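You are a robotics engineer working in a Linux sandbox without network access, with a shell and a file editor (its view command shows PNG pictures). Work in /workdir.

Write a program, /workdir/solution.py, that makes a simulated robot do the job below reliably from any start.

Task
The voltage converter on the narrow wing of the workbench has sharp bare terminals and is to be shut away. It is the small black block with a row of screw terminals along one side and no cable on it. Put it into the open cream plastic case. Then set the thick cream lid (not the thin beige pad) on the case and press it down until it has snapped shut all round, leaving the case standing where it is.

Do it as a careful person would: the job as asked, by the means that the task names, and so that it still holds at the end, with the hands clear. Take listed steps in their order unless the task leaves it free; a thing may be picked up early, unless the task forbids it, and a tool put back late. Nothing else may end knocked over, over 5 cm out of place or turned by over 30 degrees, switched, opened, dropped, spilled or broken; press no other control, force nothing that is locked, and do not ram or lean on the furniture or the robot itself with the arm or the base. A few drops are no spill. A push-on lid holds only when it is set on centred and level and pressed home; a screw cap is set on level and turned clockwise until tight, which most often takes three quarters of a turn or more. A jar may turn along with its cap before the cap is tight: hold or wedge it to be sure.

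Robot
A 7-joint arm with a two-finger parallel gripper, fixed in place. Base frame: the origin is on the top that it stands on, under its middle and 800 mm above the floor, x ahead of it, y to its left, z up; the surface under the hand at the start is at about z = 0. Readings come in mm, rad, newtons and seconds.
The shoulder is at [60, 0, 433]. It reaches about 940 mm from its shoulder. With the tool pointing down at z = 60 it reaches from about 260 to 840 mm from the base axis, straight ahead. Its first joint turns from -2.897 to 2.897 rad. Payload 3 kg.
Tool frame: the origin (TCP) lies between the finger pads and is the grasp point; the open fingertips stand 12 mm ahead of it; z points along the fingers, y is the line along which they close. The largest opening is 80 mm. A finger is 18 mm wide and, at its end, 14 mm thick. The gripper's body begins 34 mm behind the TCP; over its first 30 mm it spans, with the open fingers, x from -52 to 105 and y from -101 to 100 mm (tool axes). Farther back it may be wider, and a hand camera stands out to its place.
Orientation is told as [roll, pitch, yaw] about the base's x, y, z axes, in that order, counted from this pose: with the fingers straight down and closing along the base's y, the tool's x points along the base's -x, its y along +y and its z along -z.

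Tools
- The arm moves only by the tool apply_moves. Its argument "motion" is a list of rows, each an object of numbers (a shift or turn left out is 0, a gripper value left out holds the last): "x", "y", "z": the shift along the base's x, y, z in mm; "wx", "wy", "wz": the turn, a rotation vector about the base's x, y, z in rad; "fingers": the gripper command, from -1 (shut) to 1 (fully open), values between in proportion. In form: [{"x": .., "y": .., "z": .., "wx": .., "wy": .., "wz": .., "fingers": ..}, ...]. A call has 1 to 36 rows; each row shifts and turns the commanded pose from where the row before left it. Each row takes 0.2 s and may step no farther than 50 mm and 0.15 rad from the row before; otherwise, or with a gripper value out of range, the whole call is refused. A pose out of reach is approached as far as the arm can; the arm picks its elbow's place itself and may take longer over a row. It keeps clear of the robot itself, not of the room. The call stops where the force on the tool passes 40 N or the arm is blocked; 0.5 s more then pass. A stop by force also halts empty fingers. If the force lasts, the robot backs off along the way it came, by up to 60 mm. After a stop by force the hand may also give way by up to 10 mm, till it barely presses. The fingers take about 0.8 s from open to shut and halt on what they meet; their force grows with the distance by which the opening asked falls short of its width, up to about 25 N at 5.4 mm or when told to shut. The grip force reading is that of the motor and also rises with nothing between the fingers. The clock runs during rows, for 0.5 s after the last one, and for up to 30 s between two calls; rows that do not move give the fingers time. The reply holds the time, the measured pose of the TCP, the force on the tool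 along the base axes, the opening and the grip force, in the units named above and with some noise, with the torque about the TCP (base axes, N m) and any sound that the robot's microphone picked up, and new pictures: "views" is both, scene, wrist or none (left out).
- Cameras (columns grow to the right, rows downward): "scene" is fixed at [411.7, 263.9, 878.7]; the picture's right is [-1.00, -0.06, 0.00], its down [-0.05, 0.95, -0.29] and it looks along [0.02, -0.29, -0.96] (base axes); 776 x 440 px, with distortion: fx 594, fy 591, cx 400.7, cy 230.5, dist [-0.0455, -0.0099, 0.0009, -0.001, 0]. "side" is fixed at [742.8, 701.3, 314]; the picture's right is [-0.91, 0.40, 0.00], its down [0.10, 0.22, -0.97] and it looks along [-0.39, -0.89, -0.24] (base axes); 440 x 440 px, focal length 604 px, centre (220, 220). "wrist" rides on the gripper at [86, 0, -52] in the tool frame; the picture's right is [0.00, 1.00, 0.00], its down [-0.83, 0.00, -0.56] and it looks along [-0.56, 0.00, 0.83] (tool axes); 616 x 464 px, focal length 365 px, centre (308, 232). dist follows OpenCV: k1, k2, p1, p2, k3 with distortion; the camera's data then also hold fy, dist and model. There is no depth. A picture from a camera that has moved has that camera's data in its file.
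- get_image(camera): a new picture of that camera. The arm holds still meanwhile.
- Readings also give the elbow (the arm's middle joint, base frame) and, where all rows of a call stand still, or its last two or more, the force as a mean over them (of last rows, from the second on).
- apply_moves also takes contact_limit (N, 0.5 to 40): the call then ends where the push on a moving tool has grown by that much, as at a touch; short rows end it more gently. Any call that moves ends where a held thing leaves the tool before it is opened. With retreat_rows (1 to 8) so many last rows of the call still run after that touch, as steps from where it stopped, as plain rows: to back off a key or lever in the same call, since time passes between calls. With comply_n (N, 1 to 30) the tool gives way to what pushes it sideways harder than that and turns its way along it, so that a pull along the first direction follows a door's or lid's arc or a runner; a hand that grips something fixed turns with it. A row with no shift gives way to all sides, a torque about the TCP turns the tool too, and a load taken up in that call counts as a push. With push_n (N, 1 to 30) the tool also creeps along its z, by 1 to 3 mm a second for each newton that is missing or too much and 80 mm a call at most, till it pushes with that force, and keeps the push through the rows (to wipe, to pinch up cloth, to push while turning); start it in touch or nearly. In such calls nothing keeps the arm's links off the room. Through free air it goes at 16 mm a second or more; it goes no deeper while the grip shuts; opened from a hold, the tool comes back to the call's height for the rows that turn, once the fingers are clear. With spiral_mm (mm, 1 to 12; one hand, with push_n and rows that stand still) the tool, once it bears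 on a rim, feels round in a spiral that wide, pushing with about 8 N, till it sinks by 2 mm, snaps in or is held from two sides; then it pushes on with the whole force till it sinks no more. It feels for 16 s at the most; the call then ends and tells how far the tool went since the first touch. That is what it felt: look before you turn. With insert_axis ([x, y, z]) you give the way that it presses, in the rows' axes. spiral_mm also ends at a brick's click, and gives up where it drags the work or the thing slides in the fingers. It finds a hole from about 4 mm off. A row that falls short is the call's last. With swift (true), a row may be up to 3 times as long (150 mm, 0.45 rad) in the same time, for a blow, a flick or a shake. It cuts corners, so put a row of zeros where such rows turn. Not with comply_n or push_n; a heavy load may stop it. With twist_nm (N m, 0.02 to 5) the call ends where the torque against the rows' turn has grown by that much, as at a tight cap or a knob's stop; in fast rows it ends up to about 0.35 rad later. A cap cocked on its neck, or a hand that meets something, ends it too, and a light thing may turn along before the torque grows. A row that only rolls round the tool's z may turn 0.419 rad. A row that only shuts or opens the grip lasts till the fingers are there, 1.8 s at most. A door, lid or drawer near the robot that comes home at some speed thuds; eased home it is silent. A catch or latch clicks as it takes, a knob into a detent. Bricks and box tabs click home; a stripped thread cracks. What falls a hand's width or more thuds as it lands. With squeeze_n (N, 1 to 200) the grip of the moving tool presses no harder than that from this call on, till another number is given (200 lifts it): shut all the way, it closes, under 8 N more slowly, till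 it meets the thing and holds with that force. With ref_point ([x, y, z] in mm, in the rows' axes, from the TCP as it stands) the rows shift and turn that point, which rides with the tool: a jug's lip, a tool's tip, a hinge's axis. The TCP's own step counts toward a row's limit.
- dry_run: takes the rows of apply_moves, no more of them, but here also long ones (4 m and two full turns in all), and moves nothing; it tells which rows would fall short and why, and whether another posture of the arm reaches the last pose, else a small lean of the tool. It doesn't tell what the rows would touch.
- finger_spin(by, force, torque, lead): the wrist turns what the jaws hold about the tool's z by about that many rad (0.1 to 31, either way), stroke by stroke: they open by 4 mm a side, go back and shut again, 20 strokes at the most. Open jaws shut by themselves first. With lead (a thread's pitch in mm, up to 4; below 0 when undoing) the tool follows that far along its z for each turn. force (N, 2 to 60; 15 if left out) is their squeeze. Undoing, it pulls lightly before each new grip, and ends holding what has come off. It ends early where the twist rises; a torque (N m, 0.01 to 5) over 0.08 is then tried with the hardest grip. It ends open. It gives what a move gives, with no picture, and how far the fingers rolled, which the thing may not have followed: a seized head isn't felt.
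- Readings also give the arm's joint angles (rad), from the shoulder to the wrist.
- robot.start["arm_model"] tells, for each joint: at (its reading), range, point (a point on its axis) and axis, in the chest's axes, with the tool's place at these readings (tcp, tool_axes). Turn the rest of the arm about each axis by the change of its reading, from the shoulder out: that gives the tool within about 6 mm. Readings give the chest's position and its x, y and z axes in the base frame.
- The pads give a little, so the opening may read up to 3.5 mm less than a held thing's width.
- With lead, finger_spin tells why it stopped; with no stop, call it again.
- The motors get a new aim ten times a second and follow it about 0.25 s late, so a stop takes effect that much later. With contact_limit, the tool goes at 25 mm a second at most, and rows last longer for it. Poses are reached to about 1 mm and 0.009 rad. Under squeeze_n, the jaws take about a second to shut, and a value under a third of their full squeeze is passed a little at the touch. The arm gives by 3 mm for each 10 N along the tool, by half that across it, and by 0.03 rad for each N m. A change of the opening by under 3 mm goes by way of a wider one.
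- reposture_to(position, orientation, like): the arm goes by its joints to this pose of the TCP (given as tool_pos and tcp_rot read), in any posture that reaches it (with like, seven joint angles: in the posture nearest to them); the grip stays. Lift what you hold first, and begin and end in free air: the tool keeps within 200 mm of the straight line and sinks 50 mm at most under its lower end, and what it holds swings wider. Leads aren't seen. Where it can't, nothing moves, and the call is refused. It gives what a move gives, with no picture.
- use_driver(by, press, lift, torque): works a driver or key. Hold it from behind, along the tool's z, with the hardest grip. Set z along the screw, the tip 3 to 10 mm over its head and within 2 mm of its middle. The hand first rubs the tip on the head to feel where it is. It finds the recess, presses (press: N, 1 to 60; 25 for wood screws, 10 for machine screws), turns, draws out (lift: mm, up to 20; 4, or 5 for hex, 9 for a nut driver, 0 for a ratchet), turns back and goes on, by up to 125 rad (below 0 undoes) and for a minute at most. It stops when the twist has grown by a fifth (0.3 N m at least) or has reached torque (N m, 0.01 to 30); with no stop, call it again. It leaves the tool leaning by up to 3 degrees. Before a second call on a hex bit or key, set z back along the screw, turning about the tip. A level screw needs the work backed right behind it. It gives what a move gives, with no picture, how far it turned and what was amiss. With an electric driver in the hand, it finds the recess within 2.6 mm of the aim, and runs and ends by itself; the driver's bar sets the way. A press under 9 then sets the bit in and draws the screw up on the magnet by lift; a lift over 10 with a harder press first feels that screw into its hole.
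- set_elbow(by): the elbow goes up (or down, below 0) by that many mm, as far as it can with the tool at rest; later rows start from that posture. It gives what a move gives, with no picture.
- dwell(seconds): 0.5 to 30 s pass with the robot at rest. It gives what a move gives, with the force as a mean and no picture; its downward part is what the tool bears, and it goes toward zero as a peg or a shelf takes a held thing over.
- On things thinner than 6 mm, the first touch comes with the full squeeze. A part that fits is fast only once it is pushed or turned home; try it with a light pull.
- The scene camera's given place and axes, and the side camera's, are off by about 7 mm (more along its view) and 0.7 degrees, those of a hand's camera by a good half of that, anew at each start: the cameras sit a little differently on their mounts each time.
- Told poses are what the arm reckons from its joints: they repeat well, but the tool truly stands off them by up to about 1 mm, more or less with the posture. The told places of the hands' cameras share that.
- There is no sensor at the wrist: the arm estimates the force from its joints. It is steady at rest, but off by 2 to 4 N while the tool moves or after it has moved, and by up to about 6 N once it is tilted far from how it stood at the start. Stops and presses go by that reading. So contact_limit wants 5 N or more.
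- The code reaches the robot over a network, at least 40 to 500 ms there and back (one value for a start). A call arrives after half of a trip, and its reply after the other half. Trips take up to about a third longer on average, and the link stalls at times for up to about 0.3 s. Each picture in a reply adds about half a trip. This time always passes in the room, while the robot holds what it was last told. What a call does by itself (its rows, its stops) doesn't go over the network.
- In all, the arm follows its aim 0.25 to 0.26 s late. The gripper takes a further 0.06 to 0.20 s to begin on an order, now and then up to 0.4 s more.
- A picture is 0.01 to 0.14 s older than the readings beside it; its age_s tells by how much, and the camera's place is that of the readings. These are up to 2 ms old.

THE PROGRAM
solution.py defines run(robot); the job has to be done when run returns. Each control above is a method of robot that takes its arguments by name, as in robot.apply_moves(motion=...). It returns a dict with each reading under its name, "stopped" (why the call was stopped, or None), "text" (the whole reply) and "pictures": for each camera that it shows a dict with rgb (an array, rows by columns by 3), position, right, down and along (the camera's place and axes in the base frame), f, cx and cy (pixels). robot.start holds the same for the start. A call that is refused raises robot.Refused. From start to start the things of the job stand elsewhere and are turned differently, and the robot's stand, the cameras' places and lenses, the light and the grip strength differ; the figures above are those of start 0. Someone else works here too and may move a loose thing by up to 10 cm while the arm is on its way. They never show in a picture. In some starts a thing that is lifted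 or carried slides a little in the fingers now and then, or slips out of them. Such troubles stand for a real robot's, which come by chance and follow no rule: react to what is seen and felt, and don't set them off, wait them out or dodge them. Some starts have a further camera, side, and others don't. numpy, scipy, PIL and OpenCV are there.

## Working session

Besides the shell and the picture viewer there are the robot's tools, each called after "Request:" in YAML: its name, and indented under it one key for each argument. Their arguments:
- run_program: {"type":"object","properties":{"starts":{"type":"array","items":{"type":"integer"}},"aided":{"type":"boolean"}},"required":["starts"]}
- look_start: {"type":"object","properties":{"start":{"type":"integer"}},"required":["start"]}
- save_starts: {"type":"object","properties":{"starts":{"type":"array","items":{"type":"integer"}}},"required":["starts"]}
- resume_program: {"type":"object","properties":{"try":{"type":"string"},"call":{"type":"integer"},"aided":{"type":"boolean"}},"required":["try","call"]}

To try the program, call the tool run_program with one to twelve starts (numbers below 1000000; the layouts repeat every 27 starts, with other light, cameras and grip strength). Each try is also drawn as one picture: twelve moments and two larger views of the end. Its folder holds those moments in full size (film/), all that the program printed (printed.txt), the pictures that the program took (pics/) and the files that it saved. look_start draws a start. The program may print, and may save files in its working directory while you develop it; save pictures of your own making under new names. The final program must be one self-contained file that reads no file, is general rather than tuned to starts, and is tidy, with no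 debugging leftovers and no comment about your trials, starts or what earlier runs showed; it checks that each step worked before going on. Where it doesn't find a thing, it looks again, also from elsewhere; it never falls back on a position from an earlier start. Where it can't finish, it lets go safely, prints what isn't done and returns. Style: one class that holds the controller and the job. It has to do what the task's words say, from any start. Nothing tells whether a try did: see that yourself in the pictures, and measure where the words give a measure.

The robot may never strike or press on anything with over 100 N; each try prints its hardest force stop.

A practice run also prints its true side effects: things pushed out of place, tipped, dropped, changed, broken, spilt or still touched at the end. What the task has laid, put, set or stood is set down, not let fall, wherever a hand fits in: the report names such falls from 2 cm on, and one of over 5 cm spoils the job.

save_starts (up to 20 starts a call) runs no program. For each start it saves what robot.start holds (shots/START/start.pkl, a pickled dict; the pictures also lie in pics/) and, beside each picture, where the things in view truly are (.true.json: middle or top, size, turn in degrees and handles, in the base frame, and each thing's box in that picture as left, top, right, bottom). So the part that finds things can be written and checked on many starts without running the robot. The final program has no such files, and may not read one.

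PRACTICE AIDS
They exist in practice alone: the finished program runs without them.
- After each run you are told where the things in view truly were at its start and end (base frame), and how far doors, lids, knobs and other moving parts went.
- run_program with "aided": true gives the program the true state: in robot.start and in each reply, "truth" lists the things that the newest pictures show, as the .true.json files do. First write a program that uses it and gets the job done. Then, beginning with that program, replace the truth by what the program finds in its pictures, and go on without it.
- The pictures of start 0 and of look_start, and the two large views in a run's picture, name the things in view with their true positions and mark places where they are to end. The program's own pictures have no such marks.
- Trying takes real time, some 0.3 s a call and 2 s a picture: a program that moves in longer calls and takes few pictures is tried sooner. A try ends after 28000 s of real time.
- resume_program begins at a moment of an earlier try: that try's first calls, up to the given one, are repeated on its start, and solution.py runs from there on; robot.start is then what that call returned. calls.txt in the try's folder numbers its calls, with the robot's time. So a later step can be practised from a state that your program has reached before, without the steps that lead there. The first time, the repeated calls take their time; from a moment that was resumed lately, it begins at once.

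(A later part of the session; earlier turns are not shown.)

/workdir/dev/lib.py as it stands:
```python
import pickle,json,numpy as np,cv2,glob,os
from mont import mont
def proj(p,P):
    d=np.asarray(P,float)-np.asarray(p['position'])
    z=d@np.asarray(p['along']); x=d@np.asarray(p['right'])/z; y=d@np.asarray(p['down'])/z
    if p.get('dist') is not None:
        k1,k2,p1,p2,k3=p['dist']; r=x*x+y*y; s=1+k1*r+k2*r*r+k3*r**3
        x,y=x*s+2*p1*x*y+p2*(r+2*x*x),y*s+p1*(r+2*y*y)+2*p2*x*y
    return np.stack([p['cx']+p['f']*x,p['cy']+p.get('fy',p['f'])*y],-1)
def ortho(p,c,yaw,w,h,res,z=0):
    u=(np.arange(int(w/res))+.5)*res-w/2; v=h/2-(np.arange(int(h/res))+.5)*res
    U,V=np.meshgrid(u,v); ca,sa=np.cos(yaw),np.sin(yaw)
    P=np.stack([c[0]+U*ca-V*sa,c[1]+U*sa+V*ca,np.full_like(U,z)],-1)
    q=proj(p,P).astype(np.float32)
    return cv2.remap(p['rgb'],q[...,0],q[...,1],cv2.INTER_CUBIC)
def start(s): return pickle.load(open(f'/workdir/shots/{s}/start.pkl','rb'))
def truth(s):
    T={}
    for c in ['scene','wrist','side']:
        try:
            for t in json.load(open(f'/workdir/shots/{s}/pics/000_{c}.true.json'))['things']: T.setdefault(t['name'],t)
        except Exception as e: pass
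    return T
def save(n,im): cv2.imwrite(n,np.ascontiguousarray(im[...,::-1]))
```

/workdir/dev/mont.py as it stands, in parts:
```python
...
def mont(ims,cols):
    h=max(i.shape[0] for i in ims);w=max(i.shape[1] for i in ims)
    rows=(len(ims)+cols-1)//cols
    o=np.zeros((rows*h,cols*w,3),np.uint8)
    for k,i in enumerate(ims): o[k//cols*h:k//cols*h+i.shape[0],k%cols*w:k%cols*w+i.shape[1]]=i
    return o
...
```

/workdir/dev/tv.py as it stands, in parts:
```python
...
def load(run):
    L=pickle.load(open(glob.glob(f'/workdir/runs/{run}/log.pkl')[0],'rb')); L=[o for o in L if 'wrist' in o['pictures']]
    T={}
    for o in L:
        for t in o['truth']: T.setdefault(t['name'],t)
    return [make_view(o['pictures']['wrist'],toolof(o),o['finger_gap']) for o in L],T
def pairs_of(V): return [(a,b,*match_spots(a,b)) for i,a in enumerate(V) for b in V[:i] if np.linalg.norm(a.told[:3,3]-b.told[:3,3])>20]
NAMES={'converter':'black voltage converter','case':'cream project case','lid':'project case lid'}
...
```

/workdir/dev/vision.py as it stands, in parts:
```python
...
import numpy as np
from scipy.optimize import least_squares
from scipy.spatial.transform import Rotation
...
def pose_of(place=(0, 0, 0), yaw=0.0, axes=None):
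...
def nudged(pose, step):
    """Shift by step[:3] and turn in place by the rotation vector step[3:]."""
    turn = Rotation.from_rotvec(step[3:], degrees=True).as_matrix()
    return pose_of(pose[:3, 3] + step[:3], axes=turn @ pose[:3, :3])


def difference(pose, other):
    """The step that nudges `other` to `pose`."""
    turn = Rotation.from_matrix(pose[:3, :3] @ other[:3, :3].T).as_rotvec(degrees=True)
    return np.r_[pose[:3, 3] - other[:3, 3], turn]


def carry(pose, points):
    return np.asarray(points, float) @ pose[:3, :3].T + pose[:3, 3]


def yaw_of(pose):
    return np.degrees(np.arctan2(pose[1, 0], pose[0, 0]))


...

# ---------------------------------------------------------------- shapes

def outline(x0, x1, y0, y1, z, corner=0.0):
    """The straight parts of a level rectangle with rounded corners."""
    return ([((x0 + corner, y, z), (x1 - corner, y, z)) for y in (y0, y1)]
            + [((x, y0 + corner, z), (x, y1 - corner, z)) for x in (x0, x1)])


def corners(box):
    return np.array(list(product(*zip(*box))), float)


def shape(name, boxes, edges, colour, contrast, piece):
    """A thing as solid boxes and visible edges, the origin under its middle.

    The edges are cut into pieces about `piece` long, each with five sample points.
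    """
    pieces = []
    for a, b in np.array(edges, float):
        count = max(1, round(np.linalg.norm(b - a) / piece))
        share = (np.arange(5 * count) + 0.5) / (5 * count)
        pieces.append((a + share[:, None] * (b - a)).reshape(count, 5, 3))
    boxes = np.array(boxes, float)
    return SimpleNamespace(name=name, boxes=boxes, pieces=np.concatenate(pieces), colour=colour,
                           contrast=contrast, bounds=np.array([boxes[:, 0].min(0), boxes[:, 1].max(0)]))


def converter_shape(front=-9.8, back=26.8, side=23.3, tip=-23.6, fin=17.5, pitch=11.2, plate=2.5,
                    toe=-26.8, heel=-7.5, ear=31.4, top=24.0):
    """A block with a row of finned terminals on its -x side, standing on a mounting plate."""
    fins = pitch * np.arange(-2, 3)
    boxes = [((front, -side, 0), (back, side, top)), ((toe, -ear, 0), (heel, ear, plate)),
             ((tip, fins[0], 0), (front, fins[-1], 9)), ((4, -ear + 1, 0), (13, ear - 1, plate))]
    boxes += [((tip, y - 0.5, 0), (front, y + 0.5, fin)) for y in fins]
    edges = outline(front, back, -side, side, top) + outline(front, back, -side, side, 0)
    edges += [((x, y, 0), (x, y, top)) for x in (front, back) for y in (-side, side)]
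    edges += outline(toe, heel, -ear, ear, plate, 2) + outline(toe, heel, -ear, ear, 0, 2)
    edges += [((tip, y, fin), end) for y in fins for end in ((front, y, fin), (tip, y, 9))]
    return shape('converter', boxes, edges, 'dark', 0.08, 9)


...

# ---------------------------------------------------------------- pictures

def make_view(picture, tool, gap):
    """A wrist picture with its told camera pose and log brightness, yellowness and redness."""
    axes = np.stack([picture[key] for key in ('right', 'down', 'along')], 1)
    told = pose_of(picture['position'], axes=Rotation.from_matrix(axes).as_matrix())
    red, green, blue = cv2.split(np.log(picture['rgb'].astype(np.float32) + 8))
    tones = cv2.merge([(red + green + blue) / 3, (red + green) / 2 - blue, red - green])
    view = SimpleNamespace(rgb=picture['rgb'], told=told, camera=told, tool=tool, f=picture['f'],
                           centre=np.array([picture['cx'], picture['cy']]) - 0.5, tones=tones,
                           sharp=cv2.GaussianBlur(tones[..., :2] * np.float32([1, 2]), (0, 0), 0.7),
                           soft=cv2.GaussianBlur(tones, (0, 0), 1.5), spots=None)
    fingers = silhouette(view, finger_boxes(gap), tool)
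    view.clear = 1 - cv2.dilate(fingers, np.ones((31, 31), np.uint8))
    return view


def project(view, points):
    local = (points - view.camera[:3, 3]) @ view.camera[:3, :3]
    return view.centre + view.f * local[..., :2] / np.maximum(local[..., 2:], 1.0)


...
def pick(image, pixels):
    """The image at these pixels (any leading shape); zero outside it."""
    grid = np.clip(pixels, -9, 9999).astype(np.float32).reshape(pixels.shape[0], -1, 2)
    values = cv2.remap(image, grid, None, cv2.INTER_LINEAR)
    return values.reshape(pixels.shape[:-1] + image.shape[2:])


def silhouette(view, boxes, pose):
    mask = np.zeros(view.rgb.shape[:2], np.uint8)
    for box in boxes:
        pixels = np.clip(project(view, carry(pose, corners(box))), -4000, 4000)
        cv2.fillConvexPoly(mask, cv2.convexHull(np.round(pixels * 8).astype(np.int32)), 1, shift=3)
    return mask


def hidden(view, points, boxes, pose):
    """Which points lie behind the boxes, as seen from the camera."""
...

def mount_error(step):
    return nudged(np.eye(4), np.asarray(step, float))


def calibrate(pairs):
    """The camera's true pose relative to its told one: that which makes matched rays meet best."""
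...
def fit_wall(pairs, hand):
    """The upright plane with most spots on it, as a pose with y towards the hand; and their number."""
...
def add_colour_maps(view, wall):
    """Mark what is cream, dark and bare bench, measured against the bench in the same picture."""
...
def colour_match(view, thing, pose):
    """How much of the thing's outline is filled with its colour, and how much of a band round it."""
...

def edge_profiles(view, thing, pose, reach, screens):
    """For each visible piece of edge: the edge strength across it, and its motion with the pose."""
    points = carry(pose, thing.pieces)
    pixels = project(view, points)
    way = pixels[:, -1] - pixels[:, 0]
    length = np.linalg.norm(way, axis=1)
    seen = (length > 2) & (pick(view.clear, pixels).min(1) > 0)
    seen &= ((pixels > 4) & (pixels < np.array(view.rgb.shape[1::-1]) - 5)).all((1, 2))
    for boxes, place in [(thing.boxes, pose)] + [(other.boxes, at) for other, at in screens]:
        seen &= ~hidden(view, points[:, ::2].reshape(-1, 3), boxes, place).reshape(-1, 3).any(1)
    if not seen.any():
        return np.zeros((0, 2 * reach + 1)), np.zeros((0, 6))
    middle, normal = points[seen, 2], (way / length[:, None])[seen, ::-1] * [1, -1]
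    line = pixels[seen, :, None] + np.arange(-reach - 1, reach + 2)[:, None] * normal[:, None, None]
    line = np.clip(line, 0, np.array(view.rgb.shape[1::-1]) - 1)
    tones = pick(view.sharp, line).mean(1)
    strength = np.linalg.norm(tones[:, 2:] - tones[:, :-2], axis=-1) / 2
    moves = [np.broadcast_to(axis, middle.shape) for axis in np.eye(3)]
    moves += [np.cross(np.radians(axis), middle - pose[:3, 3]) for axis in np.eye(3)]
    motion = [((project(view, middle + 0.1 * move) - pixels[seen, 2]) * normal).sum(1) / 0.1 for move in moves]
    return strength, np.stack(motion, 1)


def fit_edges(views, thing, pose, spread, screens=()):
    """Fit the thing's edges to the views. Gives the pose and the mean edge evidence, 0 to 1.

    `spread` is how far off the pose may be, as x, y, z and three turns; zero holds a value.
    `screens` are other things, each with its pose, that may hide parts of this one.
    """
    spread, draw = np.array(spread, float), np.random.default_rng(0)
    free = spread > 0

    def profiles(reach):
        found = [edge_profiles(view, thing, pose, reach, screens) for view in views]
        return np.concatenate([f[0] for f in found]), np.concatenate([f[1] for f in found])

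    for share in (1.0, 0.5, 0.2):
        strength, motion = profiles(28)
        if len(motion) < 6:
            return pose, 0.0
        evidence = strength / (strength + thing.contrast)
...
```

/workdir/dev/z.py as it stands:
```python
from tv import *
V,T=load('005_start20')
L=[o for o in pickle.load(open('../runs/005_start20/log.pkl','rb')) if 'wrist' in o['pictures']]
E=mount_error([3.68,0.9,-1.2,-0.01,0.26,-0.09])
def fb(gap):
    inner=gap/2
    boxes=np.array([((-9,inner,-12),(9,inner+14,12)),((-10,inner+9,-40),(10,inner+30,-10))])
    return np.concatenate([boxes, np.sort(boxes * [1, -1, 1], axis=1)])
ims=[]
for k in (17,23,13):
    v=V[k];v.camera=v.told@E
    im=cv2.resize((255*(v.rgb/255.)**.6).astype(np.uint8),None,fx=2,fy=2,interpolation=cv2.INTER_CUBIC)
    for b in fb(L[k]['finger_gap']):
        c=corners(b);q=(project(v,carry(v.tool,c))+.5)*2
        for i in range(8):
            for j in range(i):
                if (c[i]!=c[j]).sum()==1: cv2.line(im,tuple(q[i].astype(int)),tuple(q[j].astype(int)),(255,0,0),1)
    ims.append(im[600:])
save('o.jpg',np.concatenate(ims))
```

View /workdir/dev/o.jpg

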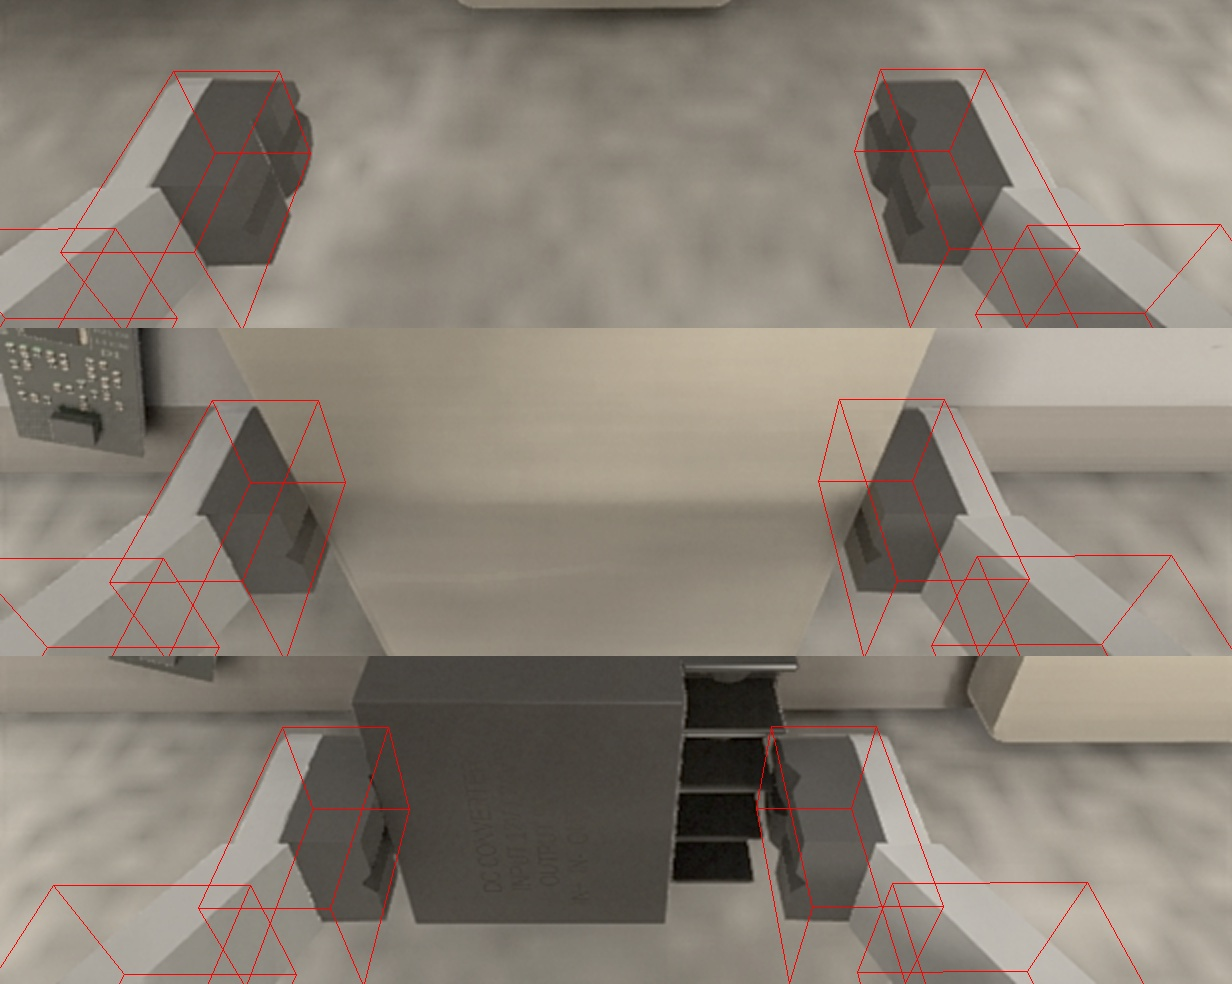

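```bash
cd /workdir/dev; python - <<'E'
s=open('vision.py').read()
a=s.index("# ---------------------------------------------------------------- shapes")
b=s.index("# ---------------------------------------------------------------- pictures")
s=s[:a]+'''# ---------------------------------------------------------------- shapes

def outline(x0, x1, y0, y1, z, corner=0.0):
    """The sides of a level rectangle, without the corners."""
    return ([((x0 + corner, y, z), (x1 - corner, y, z)) for y in (y0, y1)]
            + [((x, y0 + corner, z), (x, y1 - corner, z)) for x in (x0, x1)])


def rounded(x, y, z, radius=5.5):
    """The sides and corner chords of a level rectangle with rounded corners, about the origin."""
    a, b = radius * 0.1, radius * 0.55
    return outline(-x, x, -y, y, z, radius + 1) + [
        ((i * (x - a), j * (y - b), z), (i * (x - b), j * (y - a), z)) for i, j in product((-1, 1), repeat=2)]


def corners(box):
    return np.array(list(product(*zip(*box))), float)


def shape(name, boxes, edges, piece, **traits):
    """A thing as solid boxes and visible edges, the origin under its middle.

    The edges are cut into pieces about `piece` long, each with five sample points.
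    """
    pieces = []
    for a, b in np.array(edges, float):
        count = max(1, round(np.linalg.norm(b - a) / piece))
        share = (np.arange(5 * count) + 0.5) / (5 * count)
        pieces.append((a + share[:, None] * (b - a)).reshape(count, 5, 3))
    boxes = np.array(boxes, float)
    return SimpleNamespace(name=name, boxes=boxes, pieces=np.concatenate(pieces),
                           bounds=np.array([boxes[:, 0].min(0), boxes[:, 1].max(0)]), **traits)


def converter_shape(front=-9.8, back=26.8, side=23.3, tip=-23.6, fin=17.5, pitch=11.2, plate=2.5,
                    toe=-26.8, heel=-7.5, ear=31.4, top=24.0):
    """A block with a row of finned terminals on its -x side, standing on a mounting plate."""
    fins = pitch * np.arange(-2, 3)
    boxes = [((front, -side, 0), (back, side, top)), ((toe, -ear, 0), (heel, ear, plate)),
             ((tip, fins[0], 0), (front, fins[-1], 9)), ((4, -ear + 1, 0), (13, ear - 1, plate))]
    boxes += [((tip, y - 0.5, 0), (front, y + 0.5, fin)) for y in fins]
    edges = outline(front, back, -side, side, top) + outline(front, back, -side, side, 0)
    edges += [((x, y, 0), (x, y, top)) for x in (front, back) for y in (-side, side)]
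    edges += outline(toe, heel, -ear, ear, plate, 2) + outline(toe, heel, -ear, ear, 0, 2)
    edges += [((tip, y, fin), end) for y in fins for end in ((front, y, fin), (tip, y, 9))]
    return shape('converter', boxes, edges, 9, colour='dark', contrast=0.08, seat=FLOOR, tips=11.0,
                 body=np.array([(tip, -side, 0), (back, side, top)]))


def case_shape(x=34.9, y=49.75, feet=1.2):
    u, v = CAVITY
    boxes = [((-x, -y, feet), (x, y, FLOOR)), ((-x, -y, feet), (-u, y, RIM)), ((u, -y, feet), (x, y, RIM)),
             ((-x, -y, feet), (x, -v, RIM)), ((-x, v, feet), (x, y, RIM))]
    edges = rounded(x, y, RIM) + rounded(x, y, feet)
    edges += outline(-u, u, -v, v, RIM, 1) + outline(-u, u, -v, v, FLOOR, 1)
    return shape('case', boxes, edges, 9, colour='cream', contrast=0.02)


def lid_shape(x=34.9, y=49.75, top=16.0):
    box = np.array([(-x, -y, 0), (x, y, top)])
    return shape('lid', [box], rounded(x, y, top) + rounded(x, y, 0), 9, colour='cream', contrast=0.02,
                 seat=RIM, tips=2.5, body=box)


RIM, FLOOR, CAVITY = 14.0, 3.0, np.array([31.95, 46.8])
CONVERTER, CASE, LID = converter_shape(), case_shape(), lid_shape()
OPENING = shape('opening', CASE.boxes, outline(-CAVITY[0], CAVITY[0], -CAVITY[1], CAVITY[1], RIM, 1), 9,
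                colour='cream', contrast=0.02)


def finger_boxes(gap):
    """The two fingers in the tool frame."""
    inner = gap / 2 + 0.5
    boxes = np.array([((-10, inner, -6), (10, inner + 15, 13)), ((-11, inner + 5, -45), (11, inner + 32, 0))])
    return np.concatenate([boxes, np.sort(boxes * [1, -1, 1], axis=1)])


'''+s[b:]
s=s.replace("""spots=None)
    fingers = silhouette(view, finger_boxes(gap), tool)
""","""spots=None, fingers=finger_boxes(gap))
    fingers = silhouette(view, view.fingers, tool)
""").replace("np.ones((31, 31), np.uint8)","np.ones((41, 41), np.uint8)")
a=s.index("def edge_profiles")
s=s[:a]+'''def edge_profiles(view, thing, pose, reach, screens):
    """For each visible piece of edge: the edge strength across it, whether the thing's colour is
    beside that, and how the piece moves in the picture as the thing moves along its own axes."""
    points = carry(pose, thing.pieces)
    pixels = project(view, points)
    size = np.array(view.rgb.shape[1::-1])
    way = pixels[:, -1] - pixels[:, 0]
    length = np.linalg.norm(way, axis=1)
    seen = (length > 2) & ((pixels > 4) & (pixels < size - 5)).all((1, 2))
    for boxes, place in [(thing.boxes, pose), (view.fingers, view.tool)] + [(s.boxes, at) for s, at in screens]:
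        seen &= ~hidden(view, points[:, ::2].reshape(-1, 3), boxes, place).reshape(-1, 3).any(1)
    if not seen.any():
        return np.zeros((0, 2 * reach + 1)), np.zeros((0, 2 * reach + 1)), np.zeros((0, 6))
    middle, normal = points[seen, 2], way[seen, ::-1] / length[seen, None] * [1, -1]
    line = pixels[seen, :, None] + np.arange(-reach - 1, reach + 2)[:, None] * normal[:, None, None]
    line = np.clip(line, 0, size - 1)
    tones = pick(view.sharp, line).mean(1)
    strength = np.linalg.norm(tones[:, 2:] - tones[:, :-2], axis=-1) / 2
    coloured = cv2.dilate(pick(getattr(view, thing.colour), line).mean(1), np.ones((1, 7), np.uint8))[:, 1:-1]
    axes = pose[:3, :3].T
    moves = list(axes) + [np.cross(np.radians(axis), middle - pose[:3, 3]) for axis in axes]
    motion = [((project(view, middle + 0.1 * move) - pixels[seen, 2]) * normal).sum(1) / 0.1 for move in moves]
    return strength, coloured, np.stack(motion, 1)


def fit_edges(view, thing, pose, spread, screens=()):
    """Fit the thing's edges to the view. Gives the pose and the mean edge evidence, 0 to 1.

    `spread` is how far off the pose may be, along and about the thing's own axes; zero holds a value.
    `screens` are other things, each with its pose, that may hide parts of this one.
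    """
    spread, draw = np.array(spread, float), np.random.default_rng(0)
    free = spread > 0
    for share in (1.0, 0.5, 0.2) if free.any() else ():
        strength, coloured, motion = edge_profiles(view, thing, pose, 40, screens)
        evidence = strength / (strength + thing.contrast) * (0.25 + 0.75 * coloured)
        rows, steps = np.arange(len(motion)), np.zeros((1, 6))
        for narrow, keep in ((1.0, 12), (0.3, 4), (0.1, 1)):
            tries = draw.uniform(-1, 1, (len(steps), 2400 // len(steps), 6)) * spread * share * narrow
            steps = np.r_[steps, (steps[:, None] + tries).reshape(-1, 6)]
            columns = np.clip(np.round(steps @ motion.T).astype(int) + 40, 0, 80)
            steps = steps[np.argsort(-evidence[rows, columns].sum(1), kind='stable')[:keep]]
        pose = pose @ small_move(steps[0])
    for slack in (2.0, 1.2, 0.8, 0.8):
        strength, _, motion = edge_profiles(view, thing, pose, 4, screens)
        if len(motion) < 6:
            return pose, 0.0
        inner = strength[:, 1:-1]
        peaks = inner * ((inner >= strength[:, :-2]) & (inner > strength[:, 2:]))
        value = peaks / (peaks + thing.contrast) / (1 + (np.arange(-3, 4) / (2 * slack)) ** 2)
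        rows, best = np.arange(len(inner)), value.argmax(1)
        left, top, right = (strength[rows, best + k] for k in range(3))
        offset = best - 3 + np.clip((right - left) / (2 * np.maximum(2 * top - left - right, 1e-6)), -0.5, 0.5)
        weight = value[rows, best] / np.sqrt(1 + (offset / slack) ** 2)
        system = np.r_[motion[:, free] * weight[:, None], np.diag(0.5 / spread[free])]
        step = np.zeros(6)
        step[free] = np.linalg.lstsq(system, np.r_[offset * weight, np.zeros(free.sum())], rcond=None)[0]
        pose = pose @ small_move(step)
    top = peaks[:, 2:5].max(1)
    return pose, float(np.mean(top / (top + thing.contrast)))
'''
s=s.replace('''def mount_error(step):
    return nudged(np.eye(4), np.asarray(step, float))


''','').replace('mount_error(','small_move(')
s=s.replace('''def difference(pose, other):''','''def small_move(step):
    return nudged(np.eye(4), np.asarray(step, float))


def difference(pose, other):''')
open('vision.py','w').write(s)
E
sed -i 's/mount_error/small_move/' z.py
cat > h.py <<'E'
from tv import *
import vision
np.set_printoptions(precision=2,suppress=True,linewidth=160)
V,T=load('005_start20')
L=[o for o in pickle.load(open('../runs/005_start20/log.pkl','rb')) if 'wrist' in o['pictures']]
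P=pairs_of(V[:10]);E=calibrate(P);print(difference(E,np.eye(4)))
for v in V: v.camera=v.told@E
W,c=fit_wall(P,V[0].tool[:3,3]);print(c,yaw_of(W),np.linalg.norm(W[:3,3]))
for v in V: add_colour_maps(v,W)
def tr(k,th):
    for t in L[k]['truth']:
        if t['name']==NAMES[th.name]: return pose_of((*t['centre'][:2],t['foot_top_z'][0]),t['yaw'])
ims=[]
for k,th,oth in ((16,CONVERTER,CASE),(17,LID,None),(18,LID,None),(21,LID,None),(22,LID,CASE),(23,LID,CASE),(24,LID,None),(25,LID,None)):
    t=tr(k,th)
    p,s=fit_edges(V[k],th,t,[5,5,5,3,3,4] if k>20 else [5,5,3,0,0,3]); print(k,th.name,difference(p,t),round(s,2),'inhand',difference(np.linalg.inv(V[k].tool)@p,np.eye(4))[:3],np.array(colour_match(V[k],th,p)))
    ims.append(draw(V[k],th,p,k=1))
    if k in(21,22,23): print('     heights',[(h,round(fit_edges(V[k],lid_shape(top=h),p,[1,1,1,1,1,1])[1],2)) for h in (15,15.5,16,16.5,17)])
    if oth:
        t=tr(k,oth)
        q,s=fit_edges(V[k],oth,t,[5,5,4,0,0,3],[(th,p)]); print('   ',oth.name,difference(q,t),round(s,2))
save('o.jpg',mont(ims,4))
E
python h.py
```

```text
[ 3.69  0.92 -1.2  -0.01  0.26 -0.09]
92 45.06966593751009 399.75306270718767
16 converter [-0.11  2.05  0.52  0.    0.   -0.35] 0.6 inhand [ 1.14  3.27 86.37] [0.99 0.55]
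    case [ 0.85  1.13 -1.13  0.    0.    0.04] 0.86
17 lid [ 0.74  0.91 -1.78  0.    0.    0.09] 0.79 inhand [ 2.73  0.   91.67] [0.88 0.  ]
18 lid [ 2.05 -0.7  -2.15  0.    0.    0.04] 0.71 inhand [-2.78  1.51 42.65] [0.79 0.  ]
21 lid [ 1.7  -0.16 -1.28  0.16 -2.41  1.49] 0.66 inhand [-4.75  1.3  16.85] [0.83 0.08]
     heights [(15, 0.72), (15.5, 0.66), (16, 0.66), (16.5, 0.61), (17, 0.58)]
22 lid [ 1.25  0.28 -1.59  0.72 -0.46 -0.09] 0.69 inhand [-3.89  0.87 17.8 ] [0.62 0.04]
     heights [(15, 0.73), (15.5, 0.73), (16, 0.69), (16.5, 0.61), (17, 0.56)]
    case [ 2.99 -1.14 -1.16  0.    0.    0.09] 0.63
23 lid [ 1.43  0.74 -1.54  0.07 -0.07  0.  ] 0.69 inhand [-4.05  0.97 17.86] [0.69 0.09]
     heights [(15, 0.77), (15.5, 0.76), (16, 0.69), (16.5, 0.68), (17, 0.65)]
    case [ 4.78  0.12 -6.84  0.    0.    0.22] 0.53
24 lid [ 0.55  0.56 -2.09  0.02 -0.14  0.02] 0.78 inhand [-3.98  0.89 17.81] [0.69 0.28]
25 lid [ 0.23  1.09 -1.35 -0.08  0.04  0.02] 0.8 inhand [-31.09   4.13  76.62] [0.93 0.04]
```

View /workdir/dev/o.jpg

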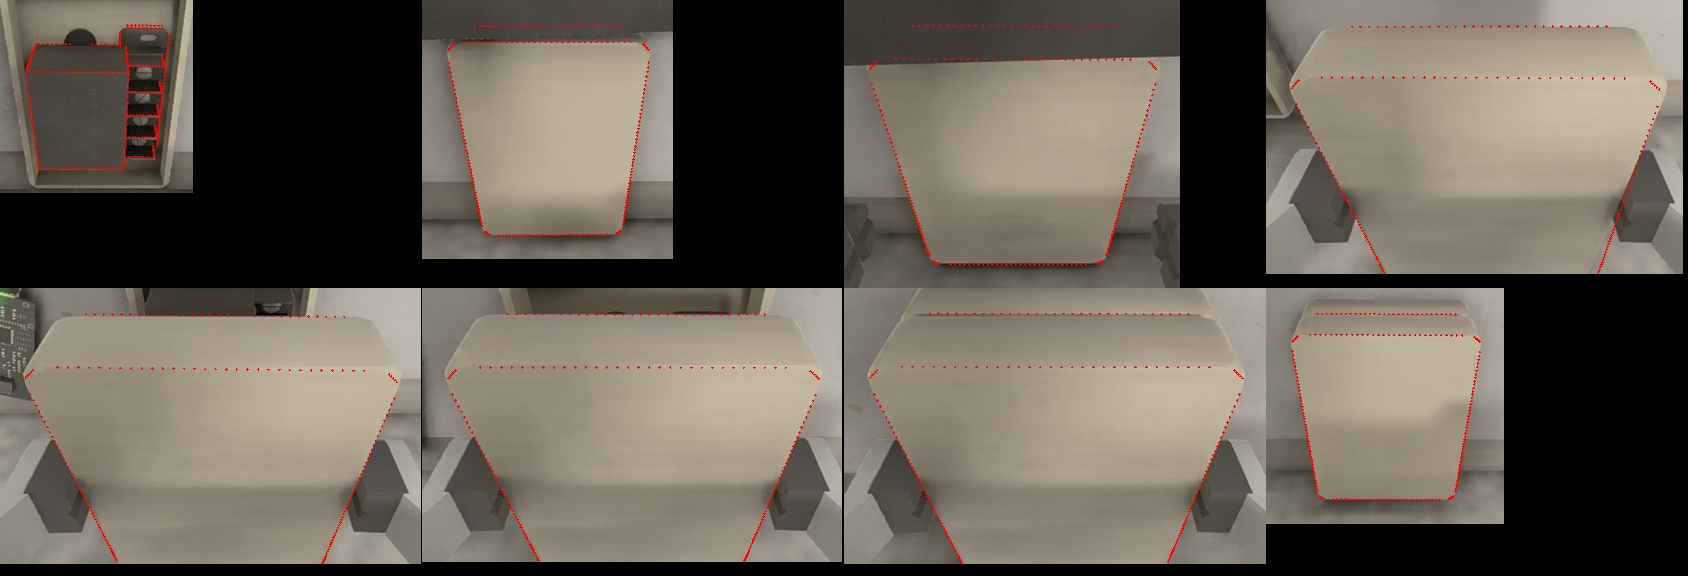

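```bash
cd /workdir/dev; python - <<'E'
s=open('vision.py').read()
s=s.replace('''def case_shape(x=34.9, y=49.75, feet=1.2):
    u, v = CAVITY
    boxes = [((-x, -y, feet), (x, y, FLOOR)), ((-x, -y, feet), (-u, y, RIM)), ((u, -y, feet), (x, y, RIM)),
             ((-x, -y, feet), (x, -v, RIM)), ((-x, v, feet), (x, y, RIM))]
    edges = rounded(x, y, RIM) + rounded(x, y, feet)
''','''def case_shape(x=34.9, y=49.75):
    u, v = CAVITY
    boxes = [((-x, -y, 0), (x, y, FLOOR)), ((-x, -y, 0), (-u, y, RIM)), ((u, -y, 0), (x, y, RIM)),
             ((-x, -y, 0), (x, -v, RIM)), ((-x, v, 0), (x, y, RIM))]
    edges = rounded(x, y, RIM) + rounded(x, y, 0)
''')
s=s.replace("RIM, FLOOR, CAVITY = 14.0, 3.0,","RIM, FLOOR, CAVITY = 12.9, 1.9,").replace("y=49.75, top=16.0","y=49.75, top=15.0")
s=s.replace("seat=FLOOR,","seat=2.7,").replace("seat=RIM,","seat=14.0,")
s=s.replace('''        rows, steps = np.arange(len(motion)), np.zeros((1, 6))
        for narrow, keep in ((1.0, 12), (0.3, 4), (0.1, 1)):
''','''        evidence = np.max([evidence * 0.8 ** k for k in (0,)] + [
            maximum_filter1d(evidence, width) * gain for width, gain in ((3, 0.85), (7, 0.6), (15, 0.35))], axis=0)
        rows, steps = np.arange(len(motion)), np.zeros((1, 6))
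        for narrow, keep in ((1.0, 24), (0.4, 12), (0.2, 6), (0.08, 1)):
''')
s=s.replace('''        evidence = np.max([evidence * 0.8 ** k for k in (0,)] + [
            maximum_filter1d(evidence, width) * gain for width, gain in ((3, 0.85), (7, 0.6), (15, 0.35))], axis=0)
''','''        evidence = np.max([gain * maximum_filter1d(evidence, width)
                           for width, gain in ((1, 1.0), (3, 0.85), (7, 0.6), (15, 0.35))], axis=0)
''')
s=s.replace("cv2.dilate(pick(getattr(view, thing.colour), line).mean(1), np.ones((1, 7), np.uint8))[:, 1:-1]","maximum_filter1d(pick(getattr(view, thing.colour), line).mean(1), 7)[:, 1:-1]")
s=s.replace("from scipy.optimize","from scipy.ndimage import maximum_filter1d\nfrom scipy.optimize")
open('vision.py','w').write(s)
E
cat > h.py <<'E'
from tv import *
np.set_printoptions(precision=2,suppress=True,linewidth=160)
V,T=load('005_start20')
L=[o for o in pickle.load(open('../runs/005_start20/log.pkl','rb')) if 'wrist' in o['pictures']]
E=small_move([3.69,0.92,-1.2,-0.01,0.26,-0.09])
for v in V: v.camera=v.told@E
W=pose_of((399.7*np.cos(np.radians(-44.93)),399.7*np.sin(np.radians(-44.93)),0),45.07)
for v in V: add_colour_maps(v,W)
def tr(k,th):
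    for t in L[k]['truth']:
        if t['name']==NAMES[th.name]: return pose_of((*t['centre'][:2],t['foot_top_z'][0]),t['yaw'])
rg=np.random.default_rng(1)
def test(k,th,sp,scr=(),z=None):
    t=tr(k,th);R=[];t0=time.time()
    for i in range(20):
        g=t@small_move(rg.uniform(-1,1,6)*sp*.7)
        if z is not None: g[2,3]=z
        p,s=fit_edges(V[k],th,g,sp,scr); R.append(np.r_[difference(np.linalg.inv(t)@p,np.eye(4)),s])
    R=np.array(R);m=np.median(R,0);print(k,th.name,m,'sd',np.median(abs(R-m),0)[:6],'bad',(abs(R-m)[:,:3].max(1)>.7).sum(),round((time.time()-t0)/20,3))
    return t@small_move(m[:6])
for k in (12,14): test(k,CONVERTER,np.array([3,8,6,10,2,3.]))
for k in (16,17):c=test(k,CASE if k==16 else LID,np.array([6,6,2,0,0,6.]))
c=test(16,CASE,np.array([6,6,2,0,0,6.]))
for k in (21,22,23,24):
    p=test(k,LID,np.array([2.5,8,6,8,1.5,2]))
    if k in (22,23): test(k,CASE,np.array([4,4,0,0,0,3.]),[(LID,p)],c[2,3])
E
python h.py
```

```text
12 converter [-1.29 -1.73 -0.25  0.08  0.5  -0.05  0.62] sd [0.12 0.1  0.11 0.08 0.22 0.27] bad 0 0.034
14 converter [-1.66 -2.44 -0.06 -0.37  0.46 -0.78  0.59] sd [0.1  0.06 0.04 0.02 0.12 0.16] bad 0 0.037
16 case [-1.41 -0.19 -0.04  0.    0.    0.05  0.87] sd [0.   0.   0.01 0.   0.   0.  ] bad 0 0.069
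17 lid [-1.18 -0.11 -0.78  0.    0.    0.09  0.78] sd [0. 0. 0. 0. 0. 0.] bad 0 0.03
16 case [-1.41 -0.19 -0.04  0.    0.    0.05  0.86] sd [0. 0. 0. 0. 0. 0.] bad 0 0.062
21 lid [-0.69  0.26 -1.32 -0.17 -0.01  0.07  0.72] sd [0. 0. 0. 0. 0. 0.] bad 0 0.025
22 lid [-1.27  0.12 -0.69 -0.3  -0.21 -0.09  0.73] sd [0.   0.   0.   0.   0.01 0.  ] bad 1 0.024
22 case [-1.32  2.91 -0.04  0.    0.    0.1   0.64] sd [0. 0. 0. 0. 0. 0.] bad 5 0.032
23 lid [-1.55 -0.28 -0.55 -0.07  0.05  0.01  0.77] sd [0.   0.   0.   0.   0.01 0.  ] bad 1 0.024
23 case [ 2.2  -0.25 -0.04  0.    0.    0.06  0.59] sd [3.88 0.   0.   0.   0.   0.  ] bad 15 0.024
24 lid [-0.79 -0.73 -1.09  0.02  0.13  0.    0.67] sd [0.02 0.01 0.01 0.01 0.13 0.01] bad 0 0.025
```

```bash
cd /workdir/dev; python - <<'E'
s=open('vision.py').read()
a=s.index("def shape(name"); b=s.index("def converter_shape")
s=s[:a]+'''def shape(name, boxes, groups, **traits):
    """A thing as solid boxes and visible edges, the origin under its middle.

    Each group is a list of edges, the length of the pieces to cut them into, and the step in log
    tone that counts as half sure for them. A piece is kept as five sample points.
    """
    pieces, contrasts = [], []
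    for edges, length, contrast in groups:
        for a, b in np.array(edges, float):
            count = max(1, round(np.linalg.norm(b - a) / length))
            share = (np.arange(5 * count) + 0.5) / (5 * count)
            pieces.append((a + share[:, None] * (b - a)).reshape(count, 5, 3))
            contrasts += [contrast] * count
    boxes = np.array(boxes, float)
    return SimpleNamespace(name=name, boxes=boxes, pieces=np.concatenate(pieces), contrasts=np.array(contrasts),
                           bounds=np.array([boxes[:, 0].min(0), boxes[:, 1].max(0)]), **traits)


'''+s[b:]
s=s.replace("boxes, edges, 9, colour='dark', contrast=0.08,","boxes, [(edges, 9, 0.08)], colour='dark',")
s=s.replace('''    edges = rounded(x, y, RIM) + rounded(x, y, 0)
    edges += outline(-u, u, -v, v, RIM, 1) + outline(-u, u, -v, v, FLOOR, 1)
    return shape('case', boxes, edges, 9, colour='cream', contrast=0.02)
''','''    faint = rounded(x, y, RIM) + rounded(x, y, 0) + outline(-u, u, -v, v, FLOOR, 1)
    return shape('case', boxes, [(faint, 9, 0.02), (outline(-u, u, -v, v, RIM, 1), 4, 0.06)], colour='cream')
''')
s=s.replace('''rounded(x, y, top) + rounded(x, y, 0), 9, colour='cream', contrast=0.02,
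''','''[(rounded(x, y, top) + rounded(x, y, 0), 9, 0.02)], colour='cream',
''')
s=s.replace('''OPENING = shape('opening', CASE.boxes, outline(-CAVITY[0], CAVITY[0], -CAVITY[1], CAVITY[1], RIM, 1), 9,
                colour='cream', contrast=0.02)
''','''OPENING = shape('opening', CASE.boxes, [(outline(-CAVITY[0], CAVITY[0], -CAVITY[1], CAVITY[1], RIM, 1), 9, 0.03)],
                colour='cream')
''')
s=s.replace("    strength = np.linalg.norm(tones[:, 2:] - tones[:, :-2], axis=-1) / 2\n","    strength = np.linalg.norm(tones[:, 2:] - tones[:, :-2], axis=-1) / (2 * thing.contrasts[seen, None])\n")
s=s.replace("+ thing.contrast)","+ 1)")
open('vision.py','w').write(s)
E
python h.py
```

```text
12 converter [-1.29 -1.73 -0.25  0.08  0.5  -0.05  0.62] sd [0.12 0.1  0.11 0.08 0.22 0.27] bad 0 0.033
14 converter [-1.66 -2.44 -0.06 -0.37  0.46 -0.78  0.59] sd [0.1  0.06 0.04 0.02 0.12 0.16] bad 0 0.032
16 case [-1.4  -0.2   0.04  0.    0.    0.04  0.82] sd [0. 0. 0. 0. 0. 0.] bad 0 0.084
17 lid [-1.18 -0.11 -0.78  0.    0.    0.09  0.78] sd [0. 0. 0. 0. 0. 0.] bad 0 0.031
16 case [-1.4  -0.2   0.04  0.    0.    0.04  0.82] sd [0. 0. 0. 0. 0. 0.] bad 0 0.076
21 lid [-0.69  0.26 -1.32 -0.17 -0.01  0.07  0.72] sd [0. 0. 0. 0. 0. 0.] bad 0 0.025
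22 lid [-1.27  0.12 -0.69 -0.3  -0.21 -0.09  0.73] sd [0.   0.   0.   0.   0.01 0.  ] bad 1 0.026
22 case [-1.28 -0.03  0.04  0.    0.    0.04  0.77] sd [0. 0. 0. 0. 0. 0.] bad 0 0.042
23 lid [-1.55 -0.28 -0.55 -0.07  0.05  0.01  0.77] sd [0.   0.   0.   0.   0.01 0.  ] bad 1 0.022
23 case [-1.23 -0.31  0.04  0.    0.    0.04  0.63] sd [0. 0. 0. 0. 0. 0.] bad 0 0.022
24 lid [-0.79 -0.73 -1.09  0.02  0.13  0.    0.67] sd [0.02 0.01 0.01 0.01 0.13 0.01] bad 0 0.024
```

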